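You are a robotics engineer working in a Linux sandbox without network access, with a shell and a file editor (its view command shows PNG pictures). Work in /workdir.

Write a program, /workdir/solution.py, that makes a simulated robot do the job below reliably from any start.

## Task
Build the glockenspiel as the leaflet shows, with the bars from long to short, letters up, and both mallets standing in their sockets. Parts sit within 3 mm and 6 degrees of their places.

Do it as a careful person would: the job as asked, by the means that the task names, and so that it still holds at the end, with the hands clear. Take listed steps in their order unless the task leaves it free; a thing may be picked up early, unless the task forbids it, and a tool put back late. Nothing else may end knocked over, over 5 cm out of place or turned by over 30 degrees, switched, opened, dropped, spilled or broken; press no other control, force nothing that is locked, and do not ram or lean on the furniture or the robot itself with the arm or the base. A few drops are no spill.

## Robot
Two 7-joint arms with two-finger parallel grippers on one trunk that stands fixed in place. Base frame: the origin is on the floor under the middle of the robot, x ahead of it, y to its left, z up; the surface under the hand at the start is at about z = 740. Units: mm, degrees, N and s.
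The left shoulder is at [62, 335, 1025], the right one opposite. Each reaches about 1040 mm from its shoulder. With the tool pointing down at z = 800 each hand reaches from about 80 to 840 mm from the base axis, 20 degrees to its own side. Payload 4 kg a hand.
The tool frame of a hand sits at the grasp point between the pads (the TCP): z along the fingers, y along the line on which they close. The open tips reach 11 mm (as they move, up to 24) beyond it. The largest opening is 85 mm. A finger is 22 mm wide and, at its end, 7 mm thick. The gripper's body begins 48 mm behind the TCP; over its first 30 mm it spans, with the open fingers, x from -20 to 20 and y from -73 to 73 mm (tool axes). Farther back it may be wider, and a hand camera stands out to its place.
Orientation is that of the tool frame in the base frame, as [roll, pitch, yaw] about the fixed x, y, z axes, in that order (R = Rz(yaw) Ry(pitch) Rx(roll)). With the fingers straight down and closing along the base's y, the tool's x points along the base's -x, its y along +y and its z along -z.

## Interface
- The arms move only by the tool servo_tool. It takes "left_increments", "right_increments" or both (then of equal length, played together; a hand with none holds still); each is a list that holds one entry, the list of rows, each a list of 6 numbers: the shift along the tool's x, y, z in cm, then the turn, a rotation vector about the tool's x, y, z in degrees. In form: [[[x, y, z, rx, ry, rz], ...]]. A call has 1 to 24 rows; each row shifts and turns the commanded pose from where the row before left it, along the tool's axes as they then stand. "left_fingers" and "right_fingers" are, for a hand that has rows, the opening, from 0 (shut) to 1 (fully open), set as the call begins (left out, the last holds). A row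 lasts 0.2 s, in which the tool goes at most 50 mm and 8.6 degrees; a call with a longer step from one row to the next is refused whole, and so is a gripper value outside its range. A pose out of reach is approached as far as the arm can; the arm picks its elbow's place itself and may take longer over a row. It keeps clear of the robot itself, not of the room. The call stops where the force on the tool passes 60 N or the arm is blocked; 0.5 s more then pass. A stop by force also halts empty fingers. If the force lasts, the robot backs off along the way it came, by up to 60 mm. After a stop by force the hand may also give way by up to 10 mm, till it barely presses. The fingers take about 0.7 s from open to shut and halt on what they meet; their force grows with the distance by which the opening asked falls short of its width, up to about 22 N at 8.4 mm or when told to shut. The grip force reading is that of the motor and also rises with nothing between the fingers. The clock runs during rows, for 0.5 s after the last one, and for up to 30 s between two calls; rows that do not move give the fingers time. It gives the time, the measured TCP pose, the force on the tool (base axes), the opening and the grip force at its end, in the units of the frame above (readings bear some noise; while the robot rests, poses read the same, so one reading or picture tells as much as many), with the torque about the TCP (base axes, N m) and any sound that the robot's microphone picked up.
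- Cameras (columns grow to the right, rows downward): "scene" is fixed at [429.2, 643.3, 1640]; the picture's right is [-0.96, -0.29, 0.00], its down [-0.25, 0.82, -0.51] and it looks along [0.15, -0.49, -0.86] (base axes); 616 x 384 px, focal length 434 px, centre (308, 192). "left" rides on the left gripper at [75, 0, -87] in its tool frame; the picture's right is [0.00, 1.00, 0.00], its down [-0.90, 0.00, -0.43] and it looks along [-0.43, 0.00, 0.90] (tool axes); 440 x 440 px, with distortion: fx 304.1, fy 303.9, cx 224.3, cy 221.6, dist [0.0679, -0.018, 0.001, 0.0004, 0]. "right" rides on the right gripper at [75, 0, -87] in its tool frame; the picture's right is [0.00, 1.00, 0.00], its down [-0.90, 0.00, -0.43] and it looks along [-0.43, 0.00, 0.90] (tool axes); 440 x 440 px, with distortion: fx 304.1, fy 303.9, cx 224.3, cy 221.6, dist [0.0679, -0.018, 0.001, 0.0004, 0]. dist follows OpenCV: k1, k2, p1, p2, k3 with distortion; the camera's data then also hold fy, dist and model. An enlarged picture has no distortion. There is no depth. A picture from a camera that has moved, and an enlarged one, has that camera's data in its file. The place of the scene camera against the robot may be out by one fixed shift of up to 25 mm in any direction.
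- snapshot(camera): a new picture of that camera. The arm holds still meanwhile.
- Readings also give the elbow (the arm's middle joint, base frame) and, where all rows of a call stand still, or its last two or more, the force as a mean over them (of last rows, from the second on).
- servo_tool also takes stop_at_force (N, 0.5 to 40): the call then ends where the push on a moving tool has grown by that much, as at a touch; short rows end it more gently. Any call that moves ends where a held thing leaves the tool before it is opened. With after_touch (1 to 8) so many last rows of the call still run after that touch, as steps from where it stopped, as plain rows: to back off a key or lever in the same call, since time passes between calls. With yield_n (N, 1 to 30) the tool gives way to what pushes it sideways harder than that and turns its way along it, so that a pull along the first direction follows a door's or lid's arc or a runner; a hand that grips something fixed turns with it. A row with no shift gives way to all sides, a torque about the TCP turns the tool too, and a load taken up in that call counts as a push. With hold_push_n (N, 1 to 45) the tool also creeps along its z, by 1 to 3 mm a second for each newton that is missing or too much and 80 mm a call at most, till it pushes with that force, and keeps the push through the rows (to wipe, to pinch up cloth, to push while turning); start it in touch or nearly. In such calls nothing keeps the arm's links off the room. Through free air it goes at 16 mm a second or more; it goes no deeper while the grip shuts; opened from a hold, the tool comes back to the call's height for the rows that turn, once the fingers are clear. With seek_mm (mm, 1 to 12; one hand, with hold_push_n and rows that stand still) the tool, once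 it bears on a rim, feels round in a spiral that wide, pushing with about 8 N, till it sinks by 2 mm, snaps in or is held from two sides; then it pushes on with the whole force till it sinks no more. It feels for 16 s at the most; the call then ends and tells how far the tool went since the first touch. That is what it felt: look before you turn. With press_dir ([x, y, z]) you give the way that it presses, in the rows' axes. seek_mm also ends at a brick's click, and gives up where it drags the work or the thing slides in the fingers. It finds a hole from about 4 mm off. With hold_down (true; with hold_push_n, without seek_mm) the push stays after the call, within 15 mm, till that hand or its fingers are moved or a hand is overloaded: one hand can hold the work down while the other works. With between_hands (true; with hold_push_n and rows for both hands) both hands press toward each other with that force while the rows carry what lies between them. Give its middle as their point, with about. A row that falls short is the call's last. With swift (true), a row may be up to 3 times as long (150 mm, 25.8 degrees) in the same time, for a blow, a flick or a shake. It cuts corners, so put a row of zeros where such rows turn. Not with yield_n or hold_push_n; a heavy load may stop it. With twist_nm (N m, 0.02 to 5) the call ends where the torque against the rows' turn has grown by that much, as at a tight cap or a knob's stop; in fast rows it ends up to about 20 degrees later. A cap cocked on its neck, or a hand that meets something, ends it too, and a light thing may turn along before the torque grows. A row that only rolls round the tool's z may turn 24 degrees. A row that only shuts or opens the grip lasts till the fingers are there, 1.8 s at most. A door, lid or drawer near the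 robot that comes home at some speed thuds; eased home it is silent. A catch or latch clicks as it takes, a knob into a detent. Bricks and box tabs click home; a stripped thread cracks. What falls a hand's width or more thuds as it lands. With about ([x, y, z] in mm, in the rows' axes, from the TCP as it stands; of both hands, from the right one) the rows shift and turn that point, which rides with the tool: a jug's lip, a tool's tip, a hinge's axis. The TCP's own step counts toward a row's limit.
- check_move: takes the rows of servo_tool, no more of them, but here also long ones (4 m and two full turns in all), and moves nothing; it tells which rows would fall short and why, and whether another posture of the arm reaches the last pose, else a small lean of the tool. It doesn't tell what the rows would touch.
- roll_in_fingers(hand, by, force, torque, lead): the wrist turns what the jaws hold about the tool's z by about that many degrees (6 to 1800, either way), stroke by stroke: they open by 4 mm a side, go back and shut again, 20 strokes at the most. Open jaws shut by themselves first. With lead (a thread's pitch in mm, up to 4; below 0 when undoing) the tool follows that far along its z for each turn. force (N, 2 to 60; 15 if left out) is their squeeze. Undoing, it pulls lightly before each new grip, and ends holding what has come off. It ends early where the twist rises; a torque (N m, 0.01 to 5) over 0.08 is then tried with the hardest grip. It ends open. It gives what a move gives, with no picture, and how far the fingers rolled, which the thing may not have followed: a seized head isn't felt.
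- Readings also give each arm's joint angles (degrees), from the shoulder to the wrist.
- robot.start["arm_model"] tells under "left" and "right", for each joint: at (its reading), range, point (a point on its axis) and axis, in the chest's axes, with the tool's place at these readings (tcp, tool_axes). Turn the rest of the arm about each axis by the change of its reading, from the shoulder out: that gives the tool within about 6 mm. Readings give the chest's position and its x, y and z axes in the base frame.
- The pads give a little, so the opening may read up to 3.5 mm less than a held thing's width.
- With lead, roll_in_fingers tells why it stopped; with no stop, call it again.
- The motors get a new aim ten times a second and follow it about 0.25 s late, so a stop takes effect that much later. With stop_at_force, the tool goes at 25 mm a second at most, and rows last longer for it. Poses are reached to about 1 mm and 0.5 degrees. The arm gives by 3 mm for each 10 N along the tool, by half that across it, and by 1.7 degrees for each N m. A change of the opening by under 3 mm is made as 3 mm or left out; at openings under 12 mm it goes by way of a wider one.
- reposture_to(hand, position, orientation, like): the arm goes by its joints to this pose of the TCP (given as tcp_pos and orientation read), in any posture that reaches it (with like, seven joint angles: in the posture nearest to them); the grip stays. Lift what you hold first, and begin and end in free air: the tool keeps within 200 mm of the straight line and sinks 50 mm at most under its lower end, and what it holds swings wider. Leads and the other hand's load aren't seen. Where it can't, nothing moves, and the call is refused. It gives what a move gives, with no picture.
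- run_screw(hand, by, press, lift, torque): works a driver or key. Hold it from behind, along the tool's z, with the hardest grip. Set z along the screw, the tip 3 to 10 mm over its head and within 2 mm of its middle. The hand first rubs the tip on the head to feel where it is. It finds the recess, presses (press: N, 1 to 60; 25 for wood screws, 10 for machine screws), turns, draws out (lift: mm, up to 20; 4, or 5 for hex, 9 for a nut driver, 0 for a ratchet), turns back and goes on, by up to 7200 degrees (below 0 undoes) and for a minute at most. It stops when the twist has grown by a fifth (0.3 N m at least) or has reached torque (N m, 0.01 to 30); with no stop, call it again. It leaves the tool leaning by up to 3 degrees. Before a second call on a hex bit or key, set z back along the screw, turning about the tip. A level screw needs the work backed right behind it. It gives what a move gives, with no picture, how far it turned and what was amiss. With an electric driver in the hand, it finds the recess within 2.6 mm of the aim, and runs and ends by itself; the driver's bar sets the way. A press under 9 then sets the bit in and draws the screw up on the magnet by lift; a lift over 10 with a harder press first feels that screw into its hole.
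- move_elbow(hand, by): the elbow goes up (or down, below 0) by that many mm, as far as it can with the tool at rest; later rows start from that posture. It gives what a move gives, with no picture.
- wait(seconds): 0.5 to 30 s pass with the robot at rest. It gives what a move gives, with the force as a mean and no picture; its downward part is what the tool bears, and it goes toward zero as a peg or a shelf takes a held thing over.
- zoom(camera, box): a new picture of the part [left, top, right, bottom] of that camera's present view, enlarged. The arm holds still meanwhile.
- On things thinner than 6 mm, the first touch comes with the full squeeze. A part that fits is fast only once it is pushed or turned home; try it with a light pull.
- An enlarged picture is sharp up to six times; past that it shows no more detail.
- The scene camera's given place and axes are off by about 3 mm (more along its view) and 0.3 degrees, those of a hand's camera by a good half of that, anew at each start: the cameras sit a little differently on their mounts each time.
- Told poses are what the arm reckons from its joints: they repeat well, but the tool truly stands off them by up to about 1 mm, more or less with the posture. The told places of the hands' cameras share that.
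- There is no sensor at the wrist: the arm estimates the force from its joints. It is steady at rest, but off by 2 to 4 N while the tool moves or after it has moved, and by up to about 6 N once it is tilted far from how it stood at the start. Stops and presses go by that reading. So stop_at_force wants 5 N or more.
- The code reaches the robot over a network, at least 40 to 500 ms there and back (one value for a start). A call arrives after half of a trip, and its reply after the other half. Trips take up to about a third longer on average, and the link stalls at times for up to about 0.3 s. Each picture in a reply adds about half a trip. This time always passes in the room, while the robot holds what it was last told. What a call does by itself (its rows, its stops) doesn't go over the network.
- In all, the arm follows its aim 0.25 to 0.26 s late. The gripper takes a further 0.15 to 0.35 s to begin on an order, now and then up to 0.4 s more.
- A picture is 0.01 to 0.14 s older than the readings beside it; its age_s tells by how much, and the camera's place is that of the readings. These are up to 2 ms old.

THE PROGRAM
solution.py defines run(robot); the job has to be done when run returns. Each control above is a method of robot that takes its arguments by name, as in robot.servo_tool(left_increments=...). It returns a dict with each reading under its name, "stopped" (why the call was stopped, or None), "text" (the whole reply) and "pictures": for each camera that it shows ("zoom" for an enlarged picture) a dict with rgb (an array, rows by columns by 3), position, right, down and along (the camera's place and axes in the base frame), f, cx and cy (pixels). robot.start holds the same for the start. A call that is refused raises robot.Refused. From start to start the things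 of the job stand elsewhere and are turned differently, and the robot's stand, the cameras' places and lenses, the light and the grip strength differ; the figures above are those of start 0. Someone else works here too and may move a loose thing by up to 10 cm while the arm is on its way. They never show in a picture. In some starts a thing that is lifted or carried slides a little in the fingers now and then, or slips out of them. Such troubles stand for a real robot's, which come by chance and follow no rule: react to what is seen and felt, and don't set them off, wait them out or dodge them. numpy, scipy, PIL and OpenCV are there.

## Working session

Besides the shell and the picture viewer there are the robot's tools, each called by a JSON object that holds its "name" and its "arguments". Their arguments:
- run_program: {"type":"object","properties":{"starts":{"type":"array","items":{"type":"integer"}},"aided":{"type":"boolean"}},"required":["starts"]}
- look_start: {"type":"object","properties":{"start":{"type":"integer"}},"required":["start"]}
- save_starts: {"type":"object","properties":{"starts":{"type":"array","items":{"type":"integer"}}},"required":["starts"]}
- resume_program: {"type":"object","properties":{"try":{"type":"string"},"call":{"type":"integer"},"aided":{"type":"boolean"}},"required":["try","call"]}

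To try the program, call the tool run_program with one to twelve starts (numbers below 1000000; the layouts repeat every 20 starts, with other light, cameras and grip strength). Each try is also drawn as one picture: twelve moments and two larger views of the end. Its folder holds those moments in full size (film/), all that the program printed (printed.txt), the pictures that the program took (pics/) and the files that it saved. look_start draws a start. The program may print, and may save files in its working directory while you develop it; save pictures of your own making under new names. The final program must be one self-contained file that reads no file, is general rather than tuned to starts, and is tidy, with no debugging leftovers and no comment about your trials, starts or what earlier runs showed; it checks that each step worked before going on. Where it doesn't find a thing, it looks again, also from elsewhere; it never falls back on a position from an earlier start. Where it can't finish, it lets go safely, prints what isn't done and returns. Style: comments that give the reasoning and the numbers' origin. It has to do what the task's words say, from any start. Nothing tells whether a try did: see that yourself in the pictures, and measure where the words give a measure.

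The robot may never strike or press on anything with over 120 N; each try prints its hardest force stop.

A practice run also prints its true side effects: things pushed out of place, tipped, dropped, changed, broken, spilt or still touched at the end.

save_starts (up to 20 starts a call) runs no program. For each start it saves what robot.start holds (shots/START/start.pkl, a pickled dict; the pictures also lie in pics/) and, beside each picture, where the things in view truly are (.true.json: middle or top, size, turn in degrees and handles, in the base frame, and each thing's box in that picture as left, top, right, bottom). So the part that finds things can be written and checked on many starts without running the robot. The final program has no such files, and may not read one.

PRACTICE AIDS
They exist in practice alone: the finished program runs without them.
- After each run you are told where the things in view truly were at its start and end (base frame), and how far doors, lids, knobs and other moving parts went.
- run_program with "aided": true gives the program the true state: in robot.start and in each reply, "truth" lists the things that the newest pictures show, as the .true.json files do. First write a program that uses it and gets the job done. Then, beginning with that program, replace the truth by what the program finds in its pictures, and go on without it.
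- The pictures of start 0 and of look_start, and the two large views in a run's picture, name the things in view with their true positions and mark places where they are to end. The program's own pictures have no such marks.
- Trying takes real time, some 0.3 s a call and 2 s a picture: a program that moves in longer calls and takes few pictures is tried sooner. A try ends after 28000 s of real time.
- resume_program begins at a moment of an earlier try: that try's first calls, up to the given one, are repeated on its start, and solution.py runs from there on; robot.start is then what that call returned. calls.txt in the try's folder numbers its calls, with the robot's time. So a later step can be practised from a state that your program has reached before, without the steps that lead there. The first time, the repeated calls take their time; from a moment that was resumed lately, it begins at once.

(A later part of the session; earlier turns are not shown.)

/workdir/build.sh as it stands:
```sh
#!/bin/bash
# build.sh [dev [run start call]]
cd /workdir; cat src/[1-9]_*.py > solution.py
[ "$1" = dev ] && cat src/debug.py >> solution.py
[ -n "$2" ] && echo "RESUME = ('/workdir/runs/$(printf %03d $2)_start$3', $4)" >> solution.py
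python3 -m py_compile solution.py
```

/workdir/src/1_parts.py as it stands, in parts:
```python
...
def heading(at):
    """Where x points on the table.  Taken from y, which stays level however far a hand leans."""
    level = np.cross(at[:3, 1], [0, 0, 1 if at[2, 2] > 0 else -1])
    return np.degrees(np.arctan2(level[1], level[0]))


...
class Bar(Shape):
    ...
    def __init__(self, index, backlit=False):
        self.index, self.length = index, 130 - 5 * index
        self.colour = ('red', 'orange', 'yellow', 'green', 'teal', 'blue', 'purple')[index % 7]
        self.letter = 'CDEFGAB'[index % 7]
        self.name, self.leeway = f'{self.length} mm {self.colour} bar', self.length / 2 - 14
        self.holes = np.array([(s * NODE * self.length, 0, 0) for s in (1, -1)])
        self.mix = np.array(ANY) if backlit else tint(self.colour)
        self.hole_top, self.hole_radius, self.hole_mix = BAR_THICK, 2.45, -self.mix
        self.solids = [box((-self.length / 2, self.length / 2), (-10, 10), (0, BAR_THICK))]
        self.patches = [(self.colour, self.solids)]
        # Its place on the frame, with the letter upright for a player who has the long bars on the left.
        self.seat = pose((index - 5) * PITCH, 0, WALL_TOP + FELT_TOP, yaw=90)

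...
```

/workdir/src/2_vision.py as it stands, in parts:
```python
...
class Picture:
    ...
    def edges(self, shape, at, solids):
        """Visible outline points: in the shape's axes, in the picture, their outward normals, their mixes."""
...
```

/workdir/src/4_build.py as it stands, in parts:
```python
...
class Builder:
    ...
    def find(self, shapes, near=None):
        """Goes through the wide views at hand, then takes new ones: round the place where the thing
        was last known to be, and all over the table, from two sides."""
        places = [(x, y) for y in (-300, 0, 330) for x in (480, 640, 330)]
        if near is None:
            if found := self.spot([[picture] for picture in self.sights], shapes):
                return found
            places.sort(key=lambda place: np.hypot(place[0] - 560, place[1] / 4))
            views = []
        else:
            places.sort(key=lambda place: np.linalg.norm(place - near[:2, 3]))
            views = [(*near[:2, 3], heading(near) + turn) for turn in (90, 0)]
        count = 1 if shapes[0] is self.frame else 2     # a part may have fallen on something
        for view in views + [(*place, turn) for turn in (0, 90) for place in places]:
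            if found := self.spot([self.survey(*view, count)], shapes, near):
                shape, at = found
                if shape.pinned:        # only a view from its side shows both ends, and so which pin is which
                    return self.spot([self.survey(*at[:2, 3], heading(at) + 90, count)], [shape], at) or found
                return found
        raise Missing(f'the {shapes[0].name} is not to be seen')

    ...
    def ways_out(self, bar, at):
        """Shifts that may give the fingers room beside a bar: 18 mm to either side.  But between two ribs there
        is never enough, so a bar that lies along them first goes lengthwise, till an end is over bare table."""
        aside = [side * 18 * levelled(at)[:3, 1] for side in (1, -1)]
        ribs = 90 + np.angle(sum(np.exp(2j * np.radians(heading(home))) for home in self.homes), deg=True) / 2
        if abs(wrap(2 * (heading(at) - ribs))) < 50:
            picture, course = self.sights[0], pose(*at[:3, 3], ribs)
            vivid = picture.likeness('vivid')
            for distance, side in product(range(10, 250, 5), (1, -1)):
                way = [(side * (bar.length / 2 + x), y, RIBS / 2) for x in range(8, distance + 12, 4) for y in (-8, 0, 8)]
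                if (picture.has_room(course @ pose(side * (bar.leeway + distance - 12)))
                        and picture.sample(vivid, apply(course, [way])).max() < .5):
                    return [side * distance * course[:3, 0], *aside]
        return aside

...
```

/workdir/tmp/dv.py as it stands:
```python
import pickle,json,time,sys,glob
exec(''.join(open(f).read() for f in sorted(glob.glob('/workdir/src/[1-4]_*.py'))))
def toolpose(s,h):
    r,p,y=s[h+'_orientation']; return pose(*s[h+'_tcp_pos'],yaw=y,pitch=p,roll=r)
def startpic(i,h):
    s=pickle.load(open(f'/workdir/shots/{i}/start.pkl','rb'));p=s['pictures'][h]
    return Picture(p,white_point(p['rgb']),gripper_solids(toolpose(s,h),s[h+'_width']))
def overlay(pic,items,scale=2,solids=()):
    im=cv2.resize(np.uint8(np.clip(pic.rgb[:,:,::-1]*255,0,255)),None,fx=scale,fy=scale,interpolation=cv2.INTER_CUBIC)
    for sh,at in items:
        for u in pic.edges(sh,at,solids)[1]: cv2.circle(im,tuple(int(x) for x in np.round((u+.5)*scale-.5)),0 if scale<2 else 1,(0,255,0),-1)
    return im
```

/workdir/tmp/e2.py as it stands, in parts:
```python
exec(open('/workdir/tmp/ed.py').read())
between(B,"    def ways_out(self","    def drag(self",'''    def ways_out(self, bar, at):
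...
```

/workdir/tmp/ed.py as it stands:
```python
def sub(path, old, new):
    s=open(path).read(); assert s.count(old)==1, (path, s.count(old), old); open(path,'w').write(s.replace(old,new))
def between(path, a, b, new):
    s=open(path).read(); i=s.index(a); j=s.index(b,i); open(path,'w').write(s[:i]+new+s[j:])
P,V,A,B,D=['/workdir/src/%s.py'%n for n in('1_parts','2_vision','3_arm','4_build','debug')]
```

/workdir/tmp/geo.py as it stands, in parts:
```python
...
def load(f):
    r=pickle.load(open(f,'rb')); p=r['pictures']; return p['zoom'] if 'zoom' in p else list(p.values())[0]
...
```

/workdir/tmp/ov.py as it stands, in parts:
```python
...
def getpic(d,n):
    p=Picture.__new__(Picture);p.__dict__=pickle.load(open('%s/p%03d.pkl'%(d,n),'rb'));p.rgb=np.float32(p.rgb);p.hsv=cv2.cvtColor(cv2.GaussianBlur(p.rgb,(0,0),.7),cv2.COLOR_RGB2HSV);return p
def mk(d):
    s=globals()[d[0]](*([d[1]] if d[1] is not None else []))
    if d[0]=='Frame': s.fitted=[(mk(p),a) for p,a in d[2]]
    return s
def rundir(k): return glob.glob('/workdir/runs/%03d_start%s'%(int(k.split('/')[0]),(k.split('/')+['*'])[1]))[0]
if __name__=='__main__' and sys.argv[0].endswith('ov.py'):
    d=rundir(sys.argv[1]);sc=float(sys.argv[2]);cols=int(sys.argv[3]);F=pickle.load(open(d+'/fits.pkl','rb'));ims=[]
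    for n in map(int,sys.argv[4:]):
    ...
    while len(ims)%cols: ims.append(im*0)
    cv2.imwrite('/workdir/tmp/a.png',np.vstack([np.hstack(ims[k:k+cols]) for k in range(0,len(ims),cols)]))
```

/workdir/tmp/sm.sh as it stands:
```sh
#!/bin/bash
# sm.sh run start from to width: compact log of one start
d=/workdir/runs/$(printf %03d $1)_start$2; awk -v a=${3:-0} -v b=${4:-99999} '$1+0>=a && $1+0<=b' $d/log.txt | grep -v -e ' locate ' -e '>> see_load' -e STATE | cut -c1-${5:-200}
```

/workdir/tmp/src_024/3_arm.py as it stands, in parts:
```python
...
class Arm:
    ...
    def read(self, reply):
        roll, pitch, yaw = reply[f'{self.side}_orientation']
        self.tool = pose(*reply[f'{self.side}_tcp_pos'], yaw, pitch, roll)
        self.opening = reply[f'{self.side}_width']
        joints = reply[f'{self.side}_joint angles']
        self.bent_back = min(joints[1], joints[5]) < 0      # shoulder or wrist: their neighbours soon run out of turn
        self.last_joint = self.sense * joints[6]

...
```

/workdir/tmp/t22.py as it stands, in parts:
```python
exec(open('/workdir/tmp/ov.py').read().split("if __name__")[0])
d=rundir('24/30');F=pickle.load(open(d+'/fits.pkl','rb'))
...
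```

```bash
cd /workdir && cat > tmp/ins.py <<'E'
# ins.py run/start cols n n : crops of close looks with their fit
exec(open('/workdir/tmp/ov.py').read().split("if __name__")[0])
d=rundir(sys.argv[1]);F=pickle.load(open(d+'/fits.pkl','rb'));ims=[];cols=int(sys.argv[2])
for n in map(int,sys.argv[3:]):
    p=getpic(d,n);im=overlay(p,[],1)
    for f in [f for f in F if f[0]==n and f[1]=='inspect'][:1]:
        for u in p.edges(mk(f[2]),f[4],f[6])[1]: cv2.circle(im,tuple(int(x) for x in np.round(u)),0,(255,0,255),-1)
    im=im[0:330,50:390].copy();cv2.putText(im,str(n),(3,20),0,.7,(0,255,255),2);ims.append(im)
while len(ims)%cols: ims.append(im*0)
cv2.imwrite('/workdir/tmp/a.png',np.vstack([np.hstack(ims[k:k+cols]) for k in range(0,len(ims),cols)]))
E
python3 tmp/ins.py 26/3 4 141 150 152 163 174 180 185 189; tmp/sm.sh 26 30 628 642 200 | sed 's/ moved.*//; s/ q \[.*\] ey -\?[0-9]*//' | grep -v '>>'; tmp/sm.sh 26 31 1255 1300 200 | sed 's/ moved.*//; s/ lag.*F/ F/' | grep -E 'PRINT|servo|>> (turn|lay|shift|inspect)' | cut -c1-150 | head -20;  tmp/sm.sh 26 3 1124 1130 200 | sed 's/ moved.*//; s/ q \[.*\] ey -\?[0-9]*//' | grep servo
```

```text
  633 servo 298 move l 15 [376.7 365.2 830.5|180.0 10.0 62.0] lag [0.03 -0.09 0.30 -0.02 -0.16 -0.13] w 34.0 F [-2.0, 0.5, 2.0]  
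  633 look 78 left [376.7 365.2 830.5|180.0 10.0 62.0] 34.0
  633   fit 78 inspect 105 mm blue bar q=0.93 [376.5 363.2 750.2|0.6 9.0 61.6]
  634 servo 300 move l 2 [398.7 404.3 795.6|-179.7 9.3 61.8] lag [0.56 -0.02 0.89 0.27 -0.30 -0.20] w 34.0 F [-1.0, 2.0, 1.4]  
  636 servo 301 follow l 6 [397.6 401.5 774.9|179.7 9.0 61.3] lag [0.85 0.34 -0.20 -0.25 -0.01 0.29] w 34.0 F [-2.2, 1.8, 1.5]  
  638 servo 302 follow l 7 [396.8 400.2 767.6|179.5 8.9 61.3] lag [0.49 0.26 -2.75 -0.45 0.09 0.29] w 34.0 F [-0.6, 1.9, 7.1]  
  639 servo 303 move l 1 [396.9 400.3 769.4|179.7 8.9 61.3] lag [0.34 0.30 -0.30 -0.25 0.09 0.29] w 34.0 F [-1.1, 1.5, 0.8]  
  640 servo 304 grip l 1 [396.9 400.2 770.6|179.7 9.1 61.2] lag [-0.00 0.29 -1.41 -0.19 -0.12 0.33] w 0.0 F [-1.8, 0.1, 5.2] stopped in row 1 (left hand): the f
  640 PRINT the fingers missed the 105 mm blue bar
  642 servo 305 grip l 1 [397.0 401.0 771.3|179.6 9.1 61.3] lag [0.63 -0.29 -0.81 -0.30 -0.12 0.23] w 10.0 F [-0.3, 1.3, 5.4]  
 1256 servo 681 move l 9 [470.6 460.3 1060.1|-180.0 0.2 0.0] F [-0.4, -1.0, 0.3] q [22, 23, 60, 85, -20, 83, 38] ey 271  
 1257 servo 683 move r 2 [470.0 -459.8 1071.0|179.9 -0.1 -27.1] F [0.3, -2.7, 1.4] q [-1, 16, 22, 83, -6, 81, -3] ey -339  
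 1262 PRINT the left arm refused a posture: it found no way there; nothing
 1262 >> lay_down left 
 1265 servo 686 move l 10 [509.5 421.3 810.1|179.9 -0.7 -2.3] F [0.4, -0.1, 0.7] q [-6, 37, 8, 103, -8, 39, 21] ey 362  
 1267 servo 687 follow l 6 [510.0 421.4 786.1|179.9 -0.6 -2.3] F [-0.4, -1.2, 1.6] q [-6, 39, 7, 104, -9, 36, 22] ey 366  
 1269 servo 688 follow l 8 [510.1 421.4 777.7|180.0 -0.7 -2.3] F [-0.3, -0.2, 3.6] q [-6, 40, 7, 104, -9, 35, 22] ey 367  
 1270 servo 689 grip l 1 [510.1 421.3 777.2|180.0 -0.7 -2.6] F [0.1, -0.9, 3.0] q [-6, 40, 7, 104, -9, 34, 22] ey 366  
 1271 servo 690 move l 1 [509.2 421.7 801.7|180.0 -0.7 -2.6] F [-2.6, 0.0, 2.5] q [-6, 37, 8, 103, -8, 38, 21] ey 364  
 1275 servo 691 move l 13 [452.6 61.4 1045.2|180.0 0.0 -0.2] F [-0.5, -0.1, 2.5] q [37, 23, 4, 77, -1, 79, -32] ey 234  
 1280 servo 693 move l 14 [539.8 420.2 1045.1|180.0 0.0 89.9] F [-2.0, -0.4, -1.0] q [8, 26, 31, 75, -13, 82, -67] ey 309  
 1282 servo 695 move l 5 [640.2 419.2 1044.8|180.0 0.0 89.8] F [-0.7, -1.5, 0.4] q [2, 41, 29, 48, -18, 93, -70] ey 323  
 1282 >> inspect left 85 mm yellow bar  
 1289 servo 697 move l 14 [540.9 419.7 838.0|180.0 0.0 -2.5] F [-1.6, -0.9, 2.5] q [-6, 37, 6, 94, -5, 48, 17] ey 363  
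 1289 >> turn_over 85 mm yellow bar 
 1289 >> inspect left 85 mm yellow bar  
 1290 servo 699 move l 3 [510.3 421.4 838.3|180.0 -0.1 -2.8] F [-1.3, -0.3, 0.5] q [-7, 34, 6, 101, -5, 44, 19] ey 366  
 1291 servo 701 move l 1 [511.1 422.4 804.9|180.0 -0.1 -2.9] F [-1.4, -0.3, 4.6] q [-7, 38, 5, 102, -5, 39, 19] ey 370  
 1293 servo 702 follow l 6 [511.3 421.5 783.9|180.0 -0.1 -2.9] F [-1.9, -0.8, 3.6] q [-8, 40, 5, 103, -5, 36, 19] ey 373  
 1295 servo 703 follow l 7 [511.6 421.9 777.1|180.0 -0.2 -2.9] F [-3.0, -0.4, 8.7] q [-8, 41, 5, 103, -6, 35, 19] ey 374  
 1124 servo 603 move l 13 [422.1 461.7 823.9|-179.9 0.2 84.6] lag [0.07 -0.18 0.16 0.10 -0.20 0.07] w 34.0 F [-0.1, 1.1, 1.9]  
 1125 servo 605 move l 1 [424.2 491.1 798.0|-179.9 0.3 84.4] lag [-0.03 -0.06 -0.39 0.10 -0.07 0.02] w 34.0 F [-2.6, 0.6, -1.1]  
 1127 servo 606 follow l 6 [424.0 491.1 776.0|-179.9 0.2 84.5] lag [0.04 -0.26 -0.39 0.10 0.03 -0.08] w 34.0 F [0.4, 0.0, 1.4]  
 1128 servo 607 follow l 7 [424.2 490.7 776.0|-179.9 0.2 84.5] lag [-0.34 -0.02 -10.39 0.10 0.03 -0.08] w 34.0 F [-0.1, -0.4, 1.3] stopped in row 4 (left hand):
```

View /workdir/tmp/a.png

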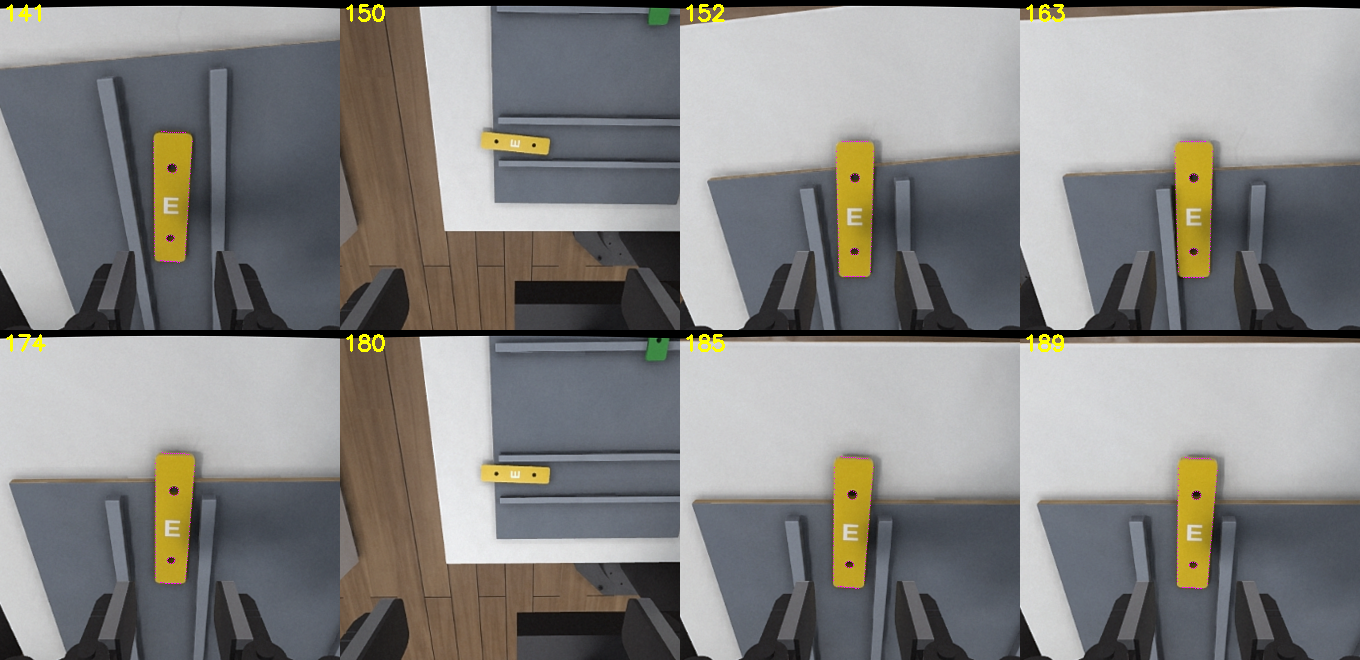

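```bash
cd /workdir && tmp/sm.sh 26 3 1093 1112 140 | sed 's/ moved.*//; s/ lag.*F/ F/; s/ q \[.*//' | grep -E 'hunt|servo' | cut -c1-120; for s in 31 30 16; do grep -B9 'no longer lies' runs/026_start$s/log.txt | grep -E 'hunt|inspect.*q=|TRUTH' | sed 's/ moved.*//' | cut -c1-150; grep -A25 'no longer lies' runs/026_start$s/log.txt | grep -E 'hunt|inspect.*q=|TRUTH' | sed 's/ moved.*//' | cut -c1-150; echo; done
```

```text
 1094 servo 591 move l 5 [421.5 513.1 1045.2|179.8 0.0 0.0] F [-1.2, 0.3, -1.4]
 1094   hunt [147, 148] 85 mm yellow bar 0.81 [421.7 411.9 737.4|0.0 0.0 83.8] 0.82 [421.8 411.9 737.6|0.0 0.0 83.4] 0.8
 1102 servo 593 move l 15 [421.4 412.5 829.3|-180.0 0.1 -96.6] F [-1.8, 1.7, -0.2]
 1104 servo 595 move l 2 [420.7 412.4 783.8|-180.0 0.1 -96.5] F [-0.9, 2.0, 0.4]
 1107 servo 596 follow l 19 [421.3 412.1 772.9|-180.0 0.1 -96.5] F [-0.2, 1.7, -0.2]
 1110 servo 597 follow l 14 [422.2 461.9 772.8|-179.9 0.0 -96.5] F [-1.8, -1.0, 7.3]
 1111 servo 598 move l 1 [422.1 461.8 799.3|-179.9 0.1 -96.5] F [-0.8, 1.8, -0.6]
  401   hunt [67, 68] 125 mm orange bar 0.61 [557.9 416.5 751.3|0.0 0.0 176.7]
  401   TRUTH long orange chime bar [387.0, 373.0, 760.0] [20.0, 125.0, 4.0] {'yaw': -11.0, 'tilt': 0, 'foot_top_z': [758.0, 762.0]}
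  407   fit 69 inspect 125 mm orange bar q=0.44 [554.8 417.0 756.9|-0.7 4.5 177.2]
  418   hunt [71, 72] 125 mm orange bar 0.71 [385.5 372.1 754.1|0.0 0.0 78.1]
  418   TRUTH long orange chime bar [387.0, 373.0, 760.0] [20.0, 125.0, 4.0] {'yaw': -11.0, 'tilt': 0, 'foot_top_z': [758.0, 762.0]}
  424   fit 73 inspect 125 mm orange bar q=0.93 [386.8 373.7 758.6|-0.2 -0.0 79.2]

  567   hunt [66, 67] 105 mm blue bar 0.65 [378.2 357.7 744.2|0.0 0.0 62.2] 0.63 [378.1 357.7 744.0|0.0 0.0 62.3] 0.65 [378.2 357.7 744.1|0.0 0.0 62.2
  567   TRUTH blue chime bar [380.0, 359.0, 752.0] [20.0, 105.0, 4.0] {'yaw': -25.0, 'tilt': 10, 'foot_top_z': [741.0, 763.0]}
  575   fit 68 inspect 105 mm blue bar q=0.50 [378.4 359.5 754.5|-0.0 0.0 64.8]
  586   hunt [70, 71] 105 mm blue bar 0.52 [380.8 357.9 754.3|-0.3 20.3 66.7]
  595   hunt [72, 73] 105 mm blue bar 0.99 [377.9 358.5 751.5|2.6 17.2 65.0] 1.00 [377.9 358.5 751.4|2.4 17.1 65.0] 1.00 [378.0 358.5 751.8|2.5 17.5 6
  595   TRUTH blue chime bar [380.0, 359.0, 752.0] [20.0, 105.0, 4.0] {'yaw': -25.0, 'tilt': 10, 'foot_top_z': [741.0, 763.0]}
  606   fit 74 inspect 105 mm blue bar q=0.82 [380.2 359.6 750.1|-6.3 9.1 64.6]

  314   hunt [37, 38] 125 mm orange bar 0.75 [434.6 258.2 754.0|0.0 0.0 110.4]
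  314   TRUTH long orange chime bar [435.0, 260.0, 760.0] [20.0, 125.0, 4.0] {'yaw': -160.0, 'tilt': 0, 'foot_top_z': [758.0, 762.0]}
  326   fit 39 inspect 125 mm orange bar q=0.66 [435.5 260.1 759.0|0.0 0.0 -69.7]
  337   hunt [41, 42] 125 mm orange bar
  347   hunt [43, 44] 125 mm orange bar
  356   hunt [45, 46] 125 mm orange bar 0.50 [606.4 315.4 752.0|0.0 0.0 0.2] 0.50 [606.4 315.4 751.9|0.0 0.0 0.2]
```

```bash
cd /workdir && cat > tmp/e3.py <<'E'
exec(open('/workdir/tmp/ed.py').read())
sub(P,"self.length / 2 - 14","self.length / 2 - 10")
sub(B,"side * (bar.leeway + distance - 12)","side * (bar.length / 2 + distance - 30)")
sub(B,"first goes lengthwise, till an end is over bare table.","first goes lengthwise, till 35 mm are over bare table.")
sub(B,"""            views = [(*near[:2, 3], heading(near) + turn) for turn in (90, 0)]
""","""            # Two views tell the height best if they lie across the part; but a rail is too long to be seen along it.
            views = [(*near[:2, 3], heading(near) + turn + 90 * shapes[0].pinned) for turn in (0, 90)]
""")
E
python3 tmp/e3.py && ./build.sh dev
```

```text
(no output)
```

{"name": "run_program", "arguments": {"starts": [35,36,37,38,39,41,42,43]}}

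```text
start 35: the program ran to its end; ended at 1006 s after 592 calls; force stops 0; side effects: none; picture: runs/027_start35/film.png
truly, at the start (base frame, mm): glockenspiel frame middle [572.0, -10.0, 763.0], turned -180.0 degrees; pin rail middle [550.0, -256.0, 768.0], turned 10.0 degrees; pin rail middle [559.0, -306.0, 768.0], turned 10.0 degrees; long red chime bar middle [648.0, 314.0, 756.0], turned -91.0 degrees; long orange chime bar middle [485.0, 318.0, 756.0], turned -91.0 degrees; long yellow chime bar middle [460.0, -219.0, 756.0], turned -80.0 degrees; long green chime bar middle [482.0, 218.0, 756.0], turned -91.0 degrees; teal chime bar middle [651.0, 414.0, 756.0], turned -91.0 degrees; blue chime bar middle [487.0, 418.0, 756.0], turned -91.0 degrees; purple chime bar middle [646.0, 214.0, 756.0], turned -91.0 degrees; short red chime bar middle [483.0, 268.0, 756.0], turned -91.0 degrees; short orange chime bar middle [650.0, 364.0, 756.0], turned -91.0 degrees; short yellow chime bar middle [486.0, 368.0, 756.0], turned -91.0 degrees; short green chime bar middle [647.0, 264.0, 756.0], turned -91.0 degrees; wooden mallet middle [566.0, -358.0, 757.0], turned -80.0 degrees; chime bar board middle [566.0, 316.0, 747.0], turned -91.0 degrees
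truly, at the end (base frame, mm): glockenspiel frame middle [573.0, -9.0, 763.0], turned -180.0 degrees; pin rail middle [573.0, -15.0, 784.0], turned -3.0 degrees; pin rail middle [573.0, 43.0, 784.0], turned 3.0 degrees; long orange chime bar middle [672.0, 14.0, 786.0], turned 180.0 degrees; long yellow chime bar middle [647.0, 13.0, 786.0], turned 180.0 degrees; blue chime bar middle [573.0, 13.0, 786.0], turned 180.0 degrees; purple chime bar middle [549.0, 14.0, 786.0], turned 180.0 degrees; short red chime bar middle [524.0, 14.0, 786.0], turned 180.0 degrees; short orange chime bar middle [500.0, 13.0, 786.0], turned 180.0 degrees; short yellow chime bar middle [475.0, 14.0, 786.0], turned -180.0 degrees; short green chime bar middle [451.0, 13.0, 786.0], turned 180.0 degrees; wooden mallet middle [443.0, -63.0, 834.0], turned -116.0 degrees; wooden mallet middle [488.0, -62.0, 834.0], turned -50.0 degrees; closet door middle [427.0, -716.0, 1056.0], slid to 880.0 (shut 0.0, open 880.0); chime bar board middle [566.0, 316.0, 747.0], turned -91.0 degrees; rail and mallet board middle [558.0, -301.0, 748.0], turned -80.0 degrees
truly, parts that move: closet door slides from 0 (shut) to 880 (open) mm: 880 at the start, 880 to 880 on the way, 880 at the end
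the mallet does not go on
the mallet no longer lies where it was seen
the mallet is not to be made out in the fingers
the mallet is not to be made out in the fingers
the mallet is not to be made out in the fingers
the mallet is not to be made out in the fingers
the mallet is not to be made out in the fingers
the mallet is not to be made out in the fingers
the mallet is not to be made out in the fingers
the mallet slipped out of the fingers
The glockenspiel is built.

start 36: the program ran to its end; ended at 624 s after 357 calls; force stops 0; side effects: none; picture: runs/027_start36/film.png
truly, at the start (base frame, mm): glockenspiel frame middle [523.0, -27.0, 763.0], turned -154.0 degrees; pin rail middle [512.0, -301.0, 768.0], turned -6.0 degrees; pin rail middle [507.0, -351.0, 768.0], turned -6.0 degrees; long red chime bar middle [587.0, 265.0, 756.0], turned -90.0 degrees; long orange chime bar middle [423.0, 265.0, 756.0], turned -90.0 degrees; long yellow chime bar middle [436.0, -240.0, 756.0], turned -96.0 degrees; long green chime bar middle [423.0, 165.0, 756.0], turned -90.0 degrees; teal chime bar middle [587.0, 365.0, 756.0], turned -90.0 degrees; blue chime bar middle [423.0, 365.0, 756.0], turned -90.0 degrees; purple chime bar middle [587.0, 165.0, 756.0], turned -90.0 degrees; short red chime bar middle [423.0, 215.0, 756.0], turned -90.0 degrees; short orange chime bar middle [587.0, 315.0, 756.0], turned -90.0 degrees; short yellow chime bar middle [423.0, 315.0, 756.0], turned -90.0 degrees; short green chime bar middle [587.0, 215.0, 756.0], turned -90.0 degrees; wooden mallet middle [499.0, -402.0, 757.0], turned -96.0 degrees; wooden mallet middle [494.0, -447.0, 757.0], turned -96.0 degrees
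truly, at the end (base frame, mm): glockenspiel frame middle [521.0, -25.0, 763.0], turned -154.0 degrees; pin rail middle [499.0, 21.0, 784.0], turned 29.0 degrees; pin rail middle [524.0, -31.0, 784.0], turned 23.0 degrees; long red chime bar middle [622.0, 49.0, 786.0], turned -154.0 degrees; long orange chime bar middle [600.0, 38.0, 786.0], turned -155.0 degrees; long yellow chime bar middle [578.0, 28.0, 786.0], turned -154.0 degrees; long green chime bar middle [555.0, 17.0, 786.0], turned -154.0 degrees; teal chime bar middle [534.0, 6.0, 786.0], turned -153.0 degrees; blue chime bar middle [512.0, -5.0, 786.0], turned -154.0 degrees; purple chime bar middle [490.0, -16.0, 786.0], turned -153.0 degrees; short red chime bar middle [468.0, -26.0, 786.0], turned -154.0 degrees; short orange chime bar middle [445.0, -38.0, 786.0], turned -154.0 degrees; short yellow chime bar middle [424.0, -48.0, 786.0], turned -154.0 degrees; short green chime bar middle [401.0, -59.0, 786.0], turned -154.0 degrees; wooden mallet middle [470.0, -114.0, 834.0], turned -143.0 degrees; wooden mallet middle [429.0, -130.0, 834.0], turned -143.0 degrees
The glockenspiel is built.

start 37: the program ran to its end; ended at 603 s after 353 calls; force stops 0; side effects: none; picture: runs/027_start37/film.png
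truly, at the start (base frame, mm): glockenspiel frame middle [485.0, 106.0, 763.0], turned 1.0 degrees; pin rail middle [434.0, -193.0, 768.0], turned -170.0 degrees; pin rail middle [461.0, -255.0, 768.0], turned 6.0 degrees; long red chime bar middle [527.0, 362.0, 756.0], turned -93.0 degrees; long orange chime bar middle [363.0, 370.0, 756.0], turned -93.0 degrees; long yellow chime bar middle [368.0, -161.0, 756.0], turned -84.0 degrees; long green chime bar middle [358.0, 270.0, 756.0], turned -93.0 degrees; teal chime bar middle [531.0, 462.0, 756.0], turned -93.0 degrees; blue chime bar middle [367.0, 469.0, 756.0], turned -93.0 degrees; purple chime bar middle [522.0, 262.0, 756.0], turned -93.0 degrees; short red chime bar middle [361.0, 320.0, 756.0], turned -93.0 degrees; short orange chime bar middle [529.0, 412.0, 756.0], turned -93.0 degrees; short yellow chime bar middle [365.0, 419.0, 756.0], turned -93.0 degrees; short green chime bar middle [524.0, 312.0, 756.0], turned -93.0 degrees; wooden mallet middle [464.0, -307.0, 757.0], turned -84.0 degrees; wooden mallet middle [468.0, -352.0, 757.0], turned -84.0 degrees
truly, at the end (base frame, mm): glockenspiel frame middle [486.0, 106.0, 763.0], turned 1.0 degrees; pin rail middle [486.0, 112.0, 784.0], turned 178.0 degrees; pin rail middle [487.0, 54.0, 784.0], turned 4.0 degrees; long red chime bar middle [364.0, 81.0, 786.0], turned 0.0 degrees; long orange chime bar middle [388.0, 81.0, 786.0], turned 1.0 degrees; long yellow chime bar middle [413.0, 82.0, 786.0], turned 1.0 degrees; long green chime bar middle [437.0, 82.0, 786.0], turned 1.0 degrees; teal chime bar middle [462.0, 82.0, 786.0], turned 2.0 degrees; blue chime bar middle [486.0, 83.0, 786.0], turned 1.0 degrees; purple chime bar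 middle [511.0, 84.0, 786.0], turned 1.0 degrees; short red chime bar middle [535.0, 83.0, 786.0], turned 1.0 degrees; short orange chime bar middle [559.0, 84.0, 786.0], turned 1.0 degrees; short yellow chime bar middle [585.0, 84.0, 786.0], turned 1.0 degrees; short green chime bar middle [609.0, 85.0, 786.0], turned 1.0 degrees; wooden mallet middle [615.0, 165.0, 834.0], turned -92.0 degrees; wooden mallet middle [571.0, 162.0, 834.0], turned 27.0 degrees
The glockenspiel is built.

start 38: the program ran to its end; ended at 991 s after 489 calls; force stops 0; side effects: none; picture: runs/027_start38/film.png
truly, at the start (base frame, mm): glockenspiel frame middle [453.0, -61.0, 763.0], turned -180.0 degrees; pin rail middle [434.0, -270.0, 768.0], turned -4.0 degrees; pin rail middle [458.0, -355.0, 768.0], turned -3.0 degrees; long red chime bar middle [529.0, 272.0, 756.0], turned -88.0 degrees; long orange chime bar middle [365.0, 265.0, 756.0], turned -88.0 degrees; long yellow chime bar middle [382.0, -247.0, 756.0], turned -93.0 degrees; long green chime bar middle [369.0, 165.0, 756.0], turned -88.0 degrees; teal chime bar middle [524.0, 372.0, 756.0], turned -88.0 degrees; blue chime bar middle [361.0, 365.0, 756.0], turned -88.0 degrees; purple chime bar middle [533.0, 172.0, 756.0], turned -88.0 degrees; short red chime bar middle [367.0, 215.0, 756.0], turned -88.0 degrees; short orange chime bar middle [527.0, 322.0, 756.0], turned -88.0 degrees; short yellow chime bar middle [363.0, 315.0, 756.0], turned -88.0 degrees; short green chime bar middle [531.0, 222.0, 756.0], turned -88.0 degrees; wooden mallet middle [452.0, -407.0, 757.0], turned -94.0 degrees; wooden mallet middle [449.0, -452.0, 757.0], turned -94.0 degrees
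truly, at the end (base frame, mm): glockenspiel frame middle [453.0, -60.0, 763.0], turned -180.0 degrees; pin rail middle [453.0, -66.0, 784.0], turned -3.0 degrees; pin rail middle [453.0, -8.0, 784.0], turned 3.0 degrees; long red chime bar middle [575.0, -36.0, 786.0], turned -179.0 degrees; long orange chime bar middle [551.0, -38.0, 786.0], turned -180.0 degrees; long yellow chime bar middle [527.0, -37.0, 786.0], turned -180.0 degrees; long green chime bar middle [502.0, -37.0, 786.0], turned -180.0 degrees; teal chime bar middle [477.0, -38.0, 786.0], turned -180.0 degrees; blue chime bar middle [453.0, -38.0, 786.0], turned -180.0 degrees; purple chime bar middle [429.0, -38.0, 786.0], turned -179.0 degrees; short red chime bar middle [404.0, -38.0, 786.0], turned -180.0 degrees; short orange chime bar middle [380.0, -38.0, 786.0], turned 180.0 degrees; short yellow chime bar middle [354.0, -38.0, 786.0], turned -179.0 degrees; short green chime bar middle [330.0, -38.0, 786.0], turned -179.0 degrees; wooden mallet middle [323.0, -115.0, 834.0], turned 71.0 degrees; wooden mallet middle [368.0, -116.0, 834.0], turned 117.0 degrees
the 95 mm red bar slipped out of the fingers
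the mallet is not to be made out in the fingers
the mallet is not to be made out in the fingers
the mallet is not to be made out in the fingers
The glockenspiel is built.

start 39: the program ran to its end; ended at 937 s after 532 calls; force stops 0; side effects: none; picture: runs/027_start39/film.png
truly, at the start (base frame, mm): glockenspiel frame middle [575.0, -79.0, 763.0], turned 151.0 degrees; pin rail middle [594.0, -325.0, 768.0], turned 5.0 degrees; pin rail middle [533.0, -391.0, 768.0], turned -2.0 degrees; long red chime bar middle [650.0, 217.0, 756.0], turned -89.0 degrees; long orange chime bar middle [486.0, 214.0, 756.0], turned -89.0 degrees; long yellow chime bar middle [455.0, -285.0, 756.0], turned -92.0 degrees; long green chime bar middle [489.0, 114.0, 756.0], turned -89.0 degrees; teal chime bar middle [648.0, 317.0, 756.0], turned -89.0 degrees; blue chime bar middle [484.0, 314.0, 756.0], turned -89.0 degrees; purple chime bar middle [653.0, 118.0, 756.0], turned -89.0 degrees; short red chime bar middle [488.0, 164.0, 756.0], turned -89.0 degrees; short orange chime bar middle [649.0, 267.0, 756.0], turned -89.0 degrees; short yellow chime bar middle [485.0, 264.0, 756.0], turned -89.0 degrees; short green chime bar middle [652.0, 167.0, 756.0], turned -89.0 degrees; wooden mallet middle [528.0, -443.0, 757.0], turned -92.0 degrees; wooden mallet middle [526.0, -488.0, 757.0], turned -92.0 degrees
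truly, at the end (base frame, mm): glockenspiel frame middle [574.0, -79.0, 763.0], turned 151.0 degrees; pin rail middle [599.0, -34.0, 784.0], turned 154.0 degrees; pin rail middle [571.0, -84.0, 784.0], turned -32.0 degrees; long red chime bar middle [691.0, -119.0, 786.0], turned 150.0 degrees; long orange chime bar middle [671.0, -107.0, 786.0], turned 151.0 degrees; long yellow chime bar middle [650.0, -95.0, 786.0], turned 151.0 degrees; long green chime bar middle [627.0, -83.0, 786.0], turned 151.0 degrees; teal chime bar middle [606.0, -72.0, 786.0], turned 151.0 degrees; blue chime bar middle [585.0, -60.0, 786.0], turned 151.0 degrees; purple chime bar middle [563.0, -47.0, 786.0], turned 151.0 degrees; short red chime bar middle [542.0, -36.0, 786.0], turned 151.0 degrees; short orange chime bar middle [521.0, -24.0, 786.0], turned 151.0 degrees; short yellow chime bar middle [499.0, -12.0, 786.0], turned 151.0 degrees; short green chime bar middle [478.0, 0.0, 786.0], turned 151.0 degrees; wooden mallet middle [434.0, -66.0, 834.0], turned -138.0 degrees; wooden mallet middle [475.0, -86.0, 834.0], turned 5.0 degrees
the 130 mm red bar slipped out of the fingers
the 130 mm red bar slipped out of the fingers
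the mallet does not go on
the mallet slipped out of the fingers
The glockenspiel is built.

start 41: the program ran to its end; ended at 765 s after 392 calls; force stops 0; side effects: none; picture: runs/027_start41/film.png
truly, at the start (base frame, mm): glockenspiel frame middle [556.0, -57.0, 763.0], turned -24.0 degrees; pin rail middle [555.0, -318.0, 768.0], turned 0.0 degrees; pin rail middle [555.0, -368.0, 768.0], turned 0.0 degrees; long red chime bar middle [642.0, 269.0, 756.0], turned -88.0 degrees; long orange chime bar middle [478.0, 262.0, 756.0], turned -88.0 degrees; long yellow chime bar middle [473.0, -265.0, 756.0], turned -90.0 degrees; long green chime bar middle [482.0, 162.0, 756.0], turned -88.0 degrees; teal chime bar middle [638.0, 369.0, 756.0], turned -88.0 degrees; blue chime bar middle [474.0, 362.0, 756.0], turned -88.0 degrees; purple chime bar middle [646.0, 169.0, 756.0], turned -88.0 degrees; short red chime bar middle [480.0, 212.0, 756.0], turned -88.0 degrees; short orange chime bar middle [640.0, 319.0, 756.0], turned -88.0 degrees; short yellow chime bar middle [476.0, 312.0, 756.0], turned -88.0 degrees; short green chime bar middle [644.0, 219.0, 756.0], turned -88.0 degrees; wooden mallet middle [552.0, -421.0, 757.0], turned -90.0 degrees; wooden mallet middle [552.0, -466.0, 757.0], turned -90.0 degrees
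truly, at the end (base frame, mm): glockenspiel frame middle [557.0, -57.0, 763.0], turned -24.0 degrees; pin rail middle [559.0, -52.0, 784.0], turned -27.0 degrees; pin rail middle [536.0, -105.0, 784.0], turned -20.0 degrees; long red chime bar middle [436.0, -29.0, 786.0], turned -24.0 degrees; long orange chime bar middle [458.0, -39.0, 786.0], turned -23.0 degrees; long yellow chime bar middle [480.0, -48.0, 786.0], turned -23.0 degrees; long green chime bar middle [503.0, -58.0, 786.0], turned -23.0 degrees; teal chime bar middle [526.0, -68.0, 786.0], turned -23.0 degrees; blue chime bar middle [548.0, -79.0, 786.0], turned -23.0 degrees; purple chime bar middle [570.0, -88.0, 786.0], turned -23.0 degrees; short red chime bar middle [593.0, -98.0, 786.0], turned -23.0 degrees; short orange chime bar middle [615.0, -108.0, 786.0], turned -24.0 degrees; short yellow chime bar middle [637.0, -117.0, 786.0], turned -23.0 degrees; short green chime bar middle [661.0, -127.0, 786.0], turned -24.0 degrees; wooden mallet middle [697.0, -60.0, 834.0], turned -116.0 degrees; wooden mallet middle [656.0, -39.0, 834.0], turned -133.0 degrees
the right arm fell short of a pose: out of reach
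the right arm fell short of a pose: out of reach
The glockenspiel is built.

start 42: the program ran to its end; ended at 619 s after 357 calls; force stops 0; side effects: none; picture: runs/027_start42/film.png
truly, at the start (base frame, mm): glockenspiel frame middle [544.0, 2.0, 763.0], turned 103.0 degrees; pin rail middle [513.0, -277.0, 768.0], turned 8.0 degrees; pin rail middle [544.0, -319.0, 768.0], turned 2.0 degrees; long red chime bar middle [637.0, 315.0, 756.0], turned -90.0 degrees; long orange chime bar middle [473.0, 315.0, 756.0], turned -90.0 degrees; long yellow chime bar middle [458.0, -219.0, 756.0], turned -88.0 degrees; long green chime bar middle [473.0, 215.0, 756.0], turned -90.0 degrees; teal chime bar middle [637.0, 415.0, 756.0], turned -90.0 degrees; blue chime bar middle [473.0, 415.0, 756.0], turned -90.0 degrees; purple chime bar middle [637.0, 215.0, 756.0], turned -90.0 degrees; short red chime bar middle [473.0, 265.0, 756.0], turned -90.0 degrees; short orange chime bar middle [637.0, 365.0, 756.0], turned -90.0 degrees; short yellow chime bar middle [473.0, 365.0, 756.0], turned -90.0 degrees; short green chime bar middle [637.0, 265.0, 756.0], turned -90.0 degrees; wooden mallet middle [544.0, -371.0, 757.0], turned -88.0 degrees; wooden mallet middle [545.0, -416.0, 757.0], turned -88.0 degrees
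truly, at the end (base frame, mm): glockenspiel frame middle [544.0, 3.0, 763.0], turned 103.0 degrees; pin rail middle [594.0, 14.0, 784.0], turned 106.0 degrees; pin rail middle [538.0, 2.0, 784.0], turned 99.0 degrees; long red chime bar middle [592.0, -111.0, 786.0], turned 103.0 degrees; long orange chime bar middle [587.0, -88.0, 786.0], turned 102.0 degrees; long yellow chime bar middle [582.0, -64.0, 786.0], turned 103.0 degrees; long green chime bar middle [577.0, -39.0, 786.0], turned 103.0 degrees; teal chime bar middle [571.0, -17.0, 786.0], turned 103.0 degrees; blue chime bar middle [566.0, 7.0, 786.0], turned 103.0 degrees; purple chime bar middle [561.0, 32.0, 786.0], turned 103.0 degrees; short red chime bar middle [556.0, 55.0, 786.0], turned 103.0 degrees; short orange chime bar middle [550.0, 79.0, 786.0], turned 103.0 degrees; short yellow chime bar middle [545.0, 103.0, 786.0], turned 103.0 degrees; short green chime bar middle [539.0, 128.0, 786.0], turned 103.0 degrees; wooden mallet middle [462.0, 116.0, 834.0], turned 39.0 degrees; wooden mallet middle [472.0, 76.0, 834.0], turned 38.0 degrees
The glockenspiel is built.

start 43: the program ran to its end; ended at 1737 s after 864 calls; force stops 0; side effects: none; picture: runs/027_start43/film.png
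truly, at the start (base frame, mm): glockenspiel frame middle [555.0, 54.0, 763.0], turned 90.0 degrees; pin rail middle [505.0, -218.0, 768.0], turned 0.0 degrees; pin rail middle [505.0, -268.0, 768.0], turned 0.0 degrees; long red chime bar middle [587.0, 362.0, 756.0], turned -91.0 degrees; long orange chime bar middle [423.0, 364.0, 756.0], turned -91.0 degrees; long yellow chime bar middle [423.0, -165.0, 756.0], turned -90.0 degrees; long green chime bar middle [422.0, 264.0, 756.0], turned -91.0 degrees; teal chime bar middle [589.0, 462.0, 756.0], turned -91.0 degrees; blue chime bar middle [425.0, 464.0, 756.0], turned -91.0 degrees; purple chime bar middle [586.0, 262.0, 756.0], turned -91.0 degrees; short red chime bar middle [423.0, 314.0, 756.0], turned -91.0 degrees; short orange chime bar middle [588.0, 412.0, 756.0], turned -91.0 degrees; short yellow chime bar middle [424.0, 414.0, 756.0], turned -91.0 degrees; short green chime bar middle [587.0, 312.0, 756.0], turned -91.0 degrees; wooden mallet middle [502.0, -320.0, 757.0], turned -90.0 degrees; wooden mallet middle [502.0, -365.0, 757.0], turned -90.0 degrees
truly, at the end (base frame, mm): glockenspiel frame middle [557.0, 54.0, 763.0], turned 90.0 degrees; pin rail middle [609.0, 53.0, 784.0], turned -87.0 degrees; pin rail middle [551.0, 54.0, 784.0], turned -94.0 degrees; long red chime bar middle [579.0, -69.0, 786.0], turned 89.0 degrees; long orange chime bar middle [579.0, -44.0, 786.0], turned 90.0 degrees; long yellow chime bar middle [580.0, -20.0, 786.0], turned 89.0 degrees; long green chime bar middle [580.0, 4.0, 786.0], turned 89.0 degrees; teal chime bar middle [580.0, 29.0, 786.0], turned 90.0 degrees; blue chime bar middle [580.0, 53.0, 786.0], turned 89.0 degrees; purple chime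 bar middle [580.0, 78.0, 786.0], turned 89.0 degrees; short red chime bar middle [581.0, 102.0, 786.0], turned 89.0 degrees; short orange chime bar middle [580.0, 127.0, 786.0], turned 90.0 degrees; short yellow chime bar middle [580.0, 151.0, 786.0], turned 89.0 degrees; short green chime bar middle [581.0, 176.0, 786.0], turned 90.0 degrees; wooden mallet middle [504.0, 186.0, 834.0], turned 47.0 degrees; wooden mallet middle [504.0, 139.0, 834.0], turned -138.0 degrees
the pin rail no longer lies where it was seen
the mallet does not go on
the mallet no longer lies where it was seen
the mallet has swivelled in the fingers
the mallet is not to be made out in the fingers
something is in the way
the mallet does not go on
The glockenspiel is built.
```

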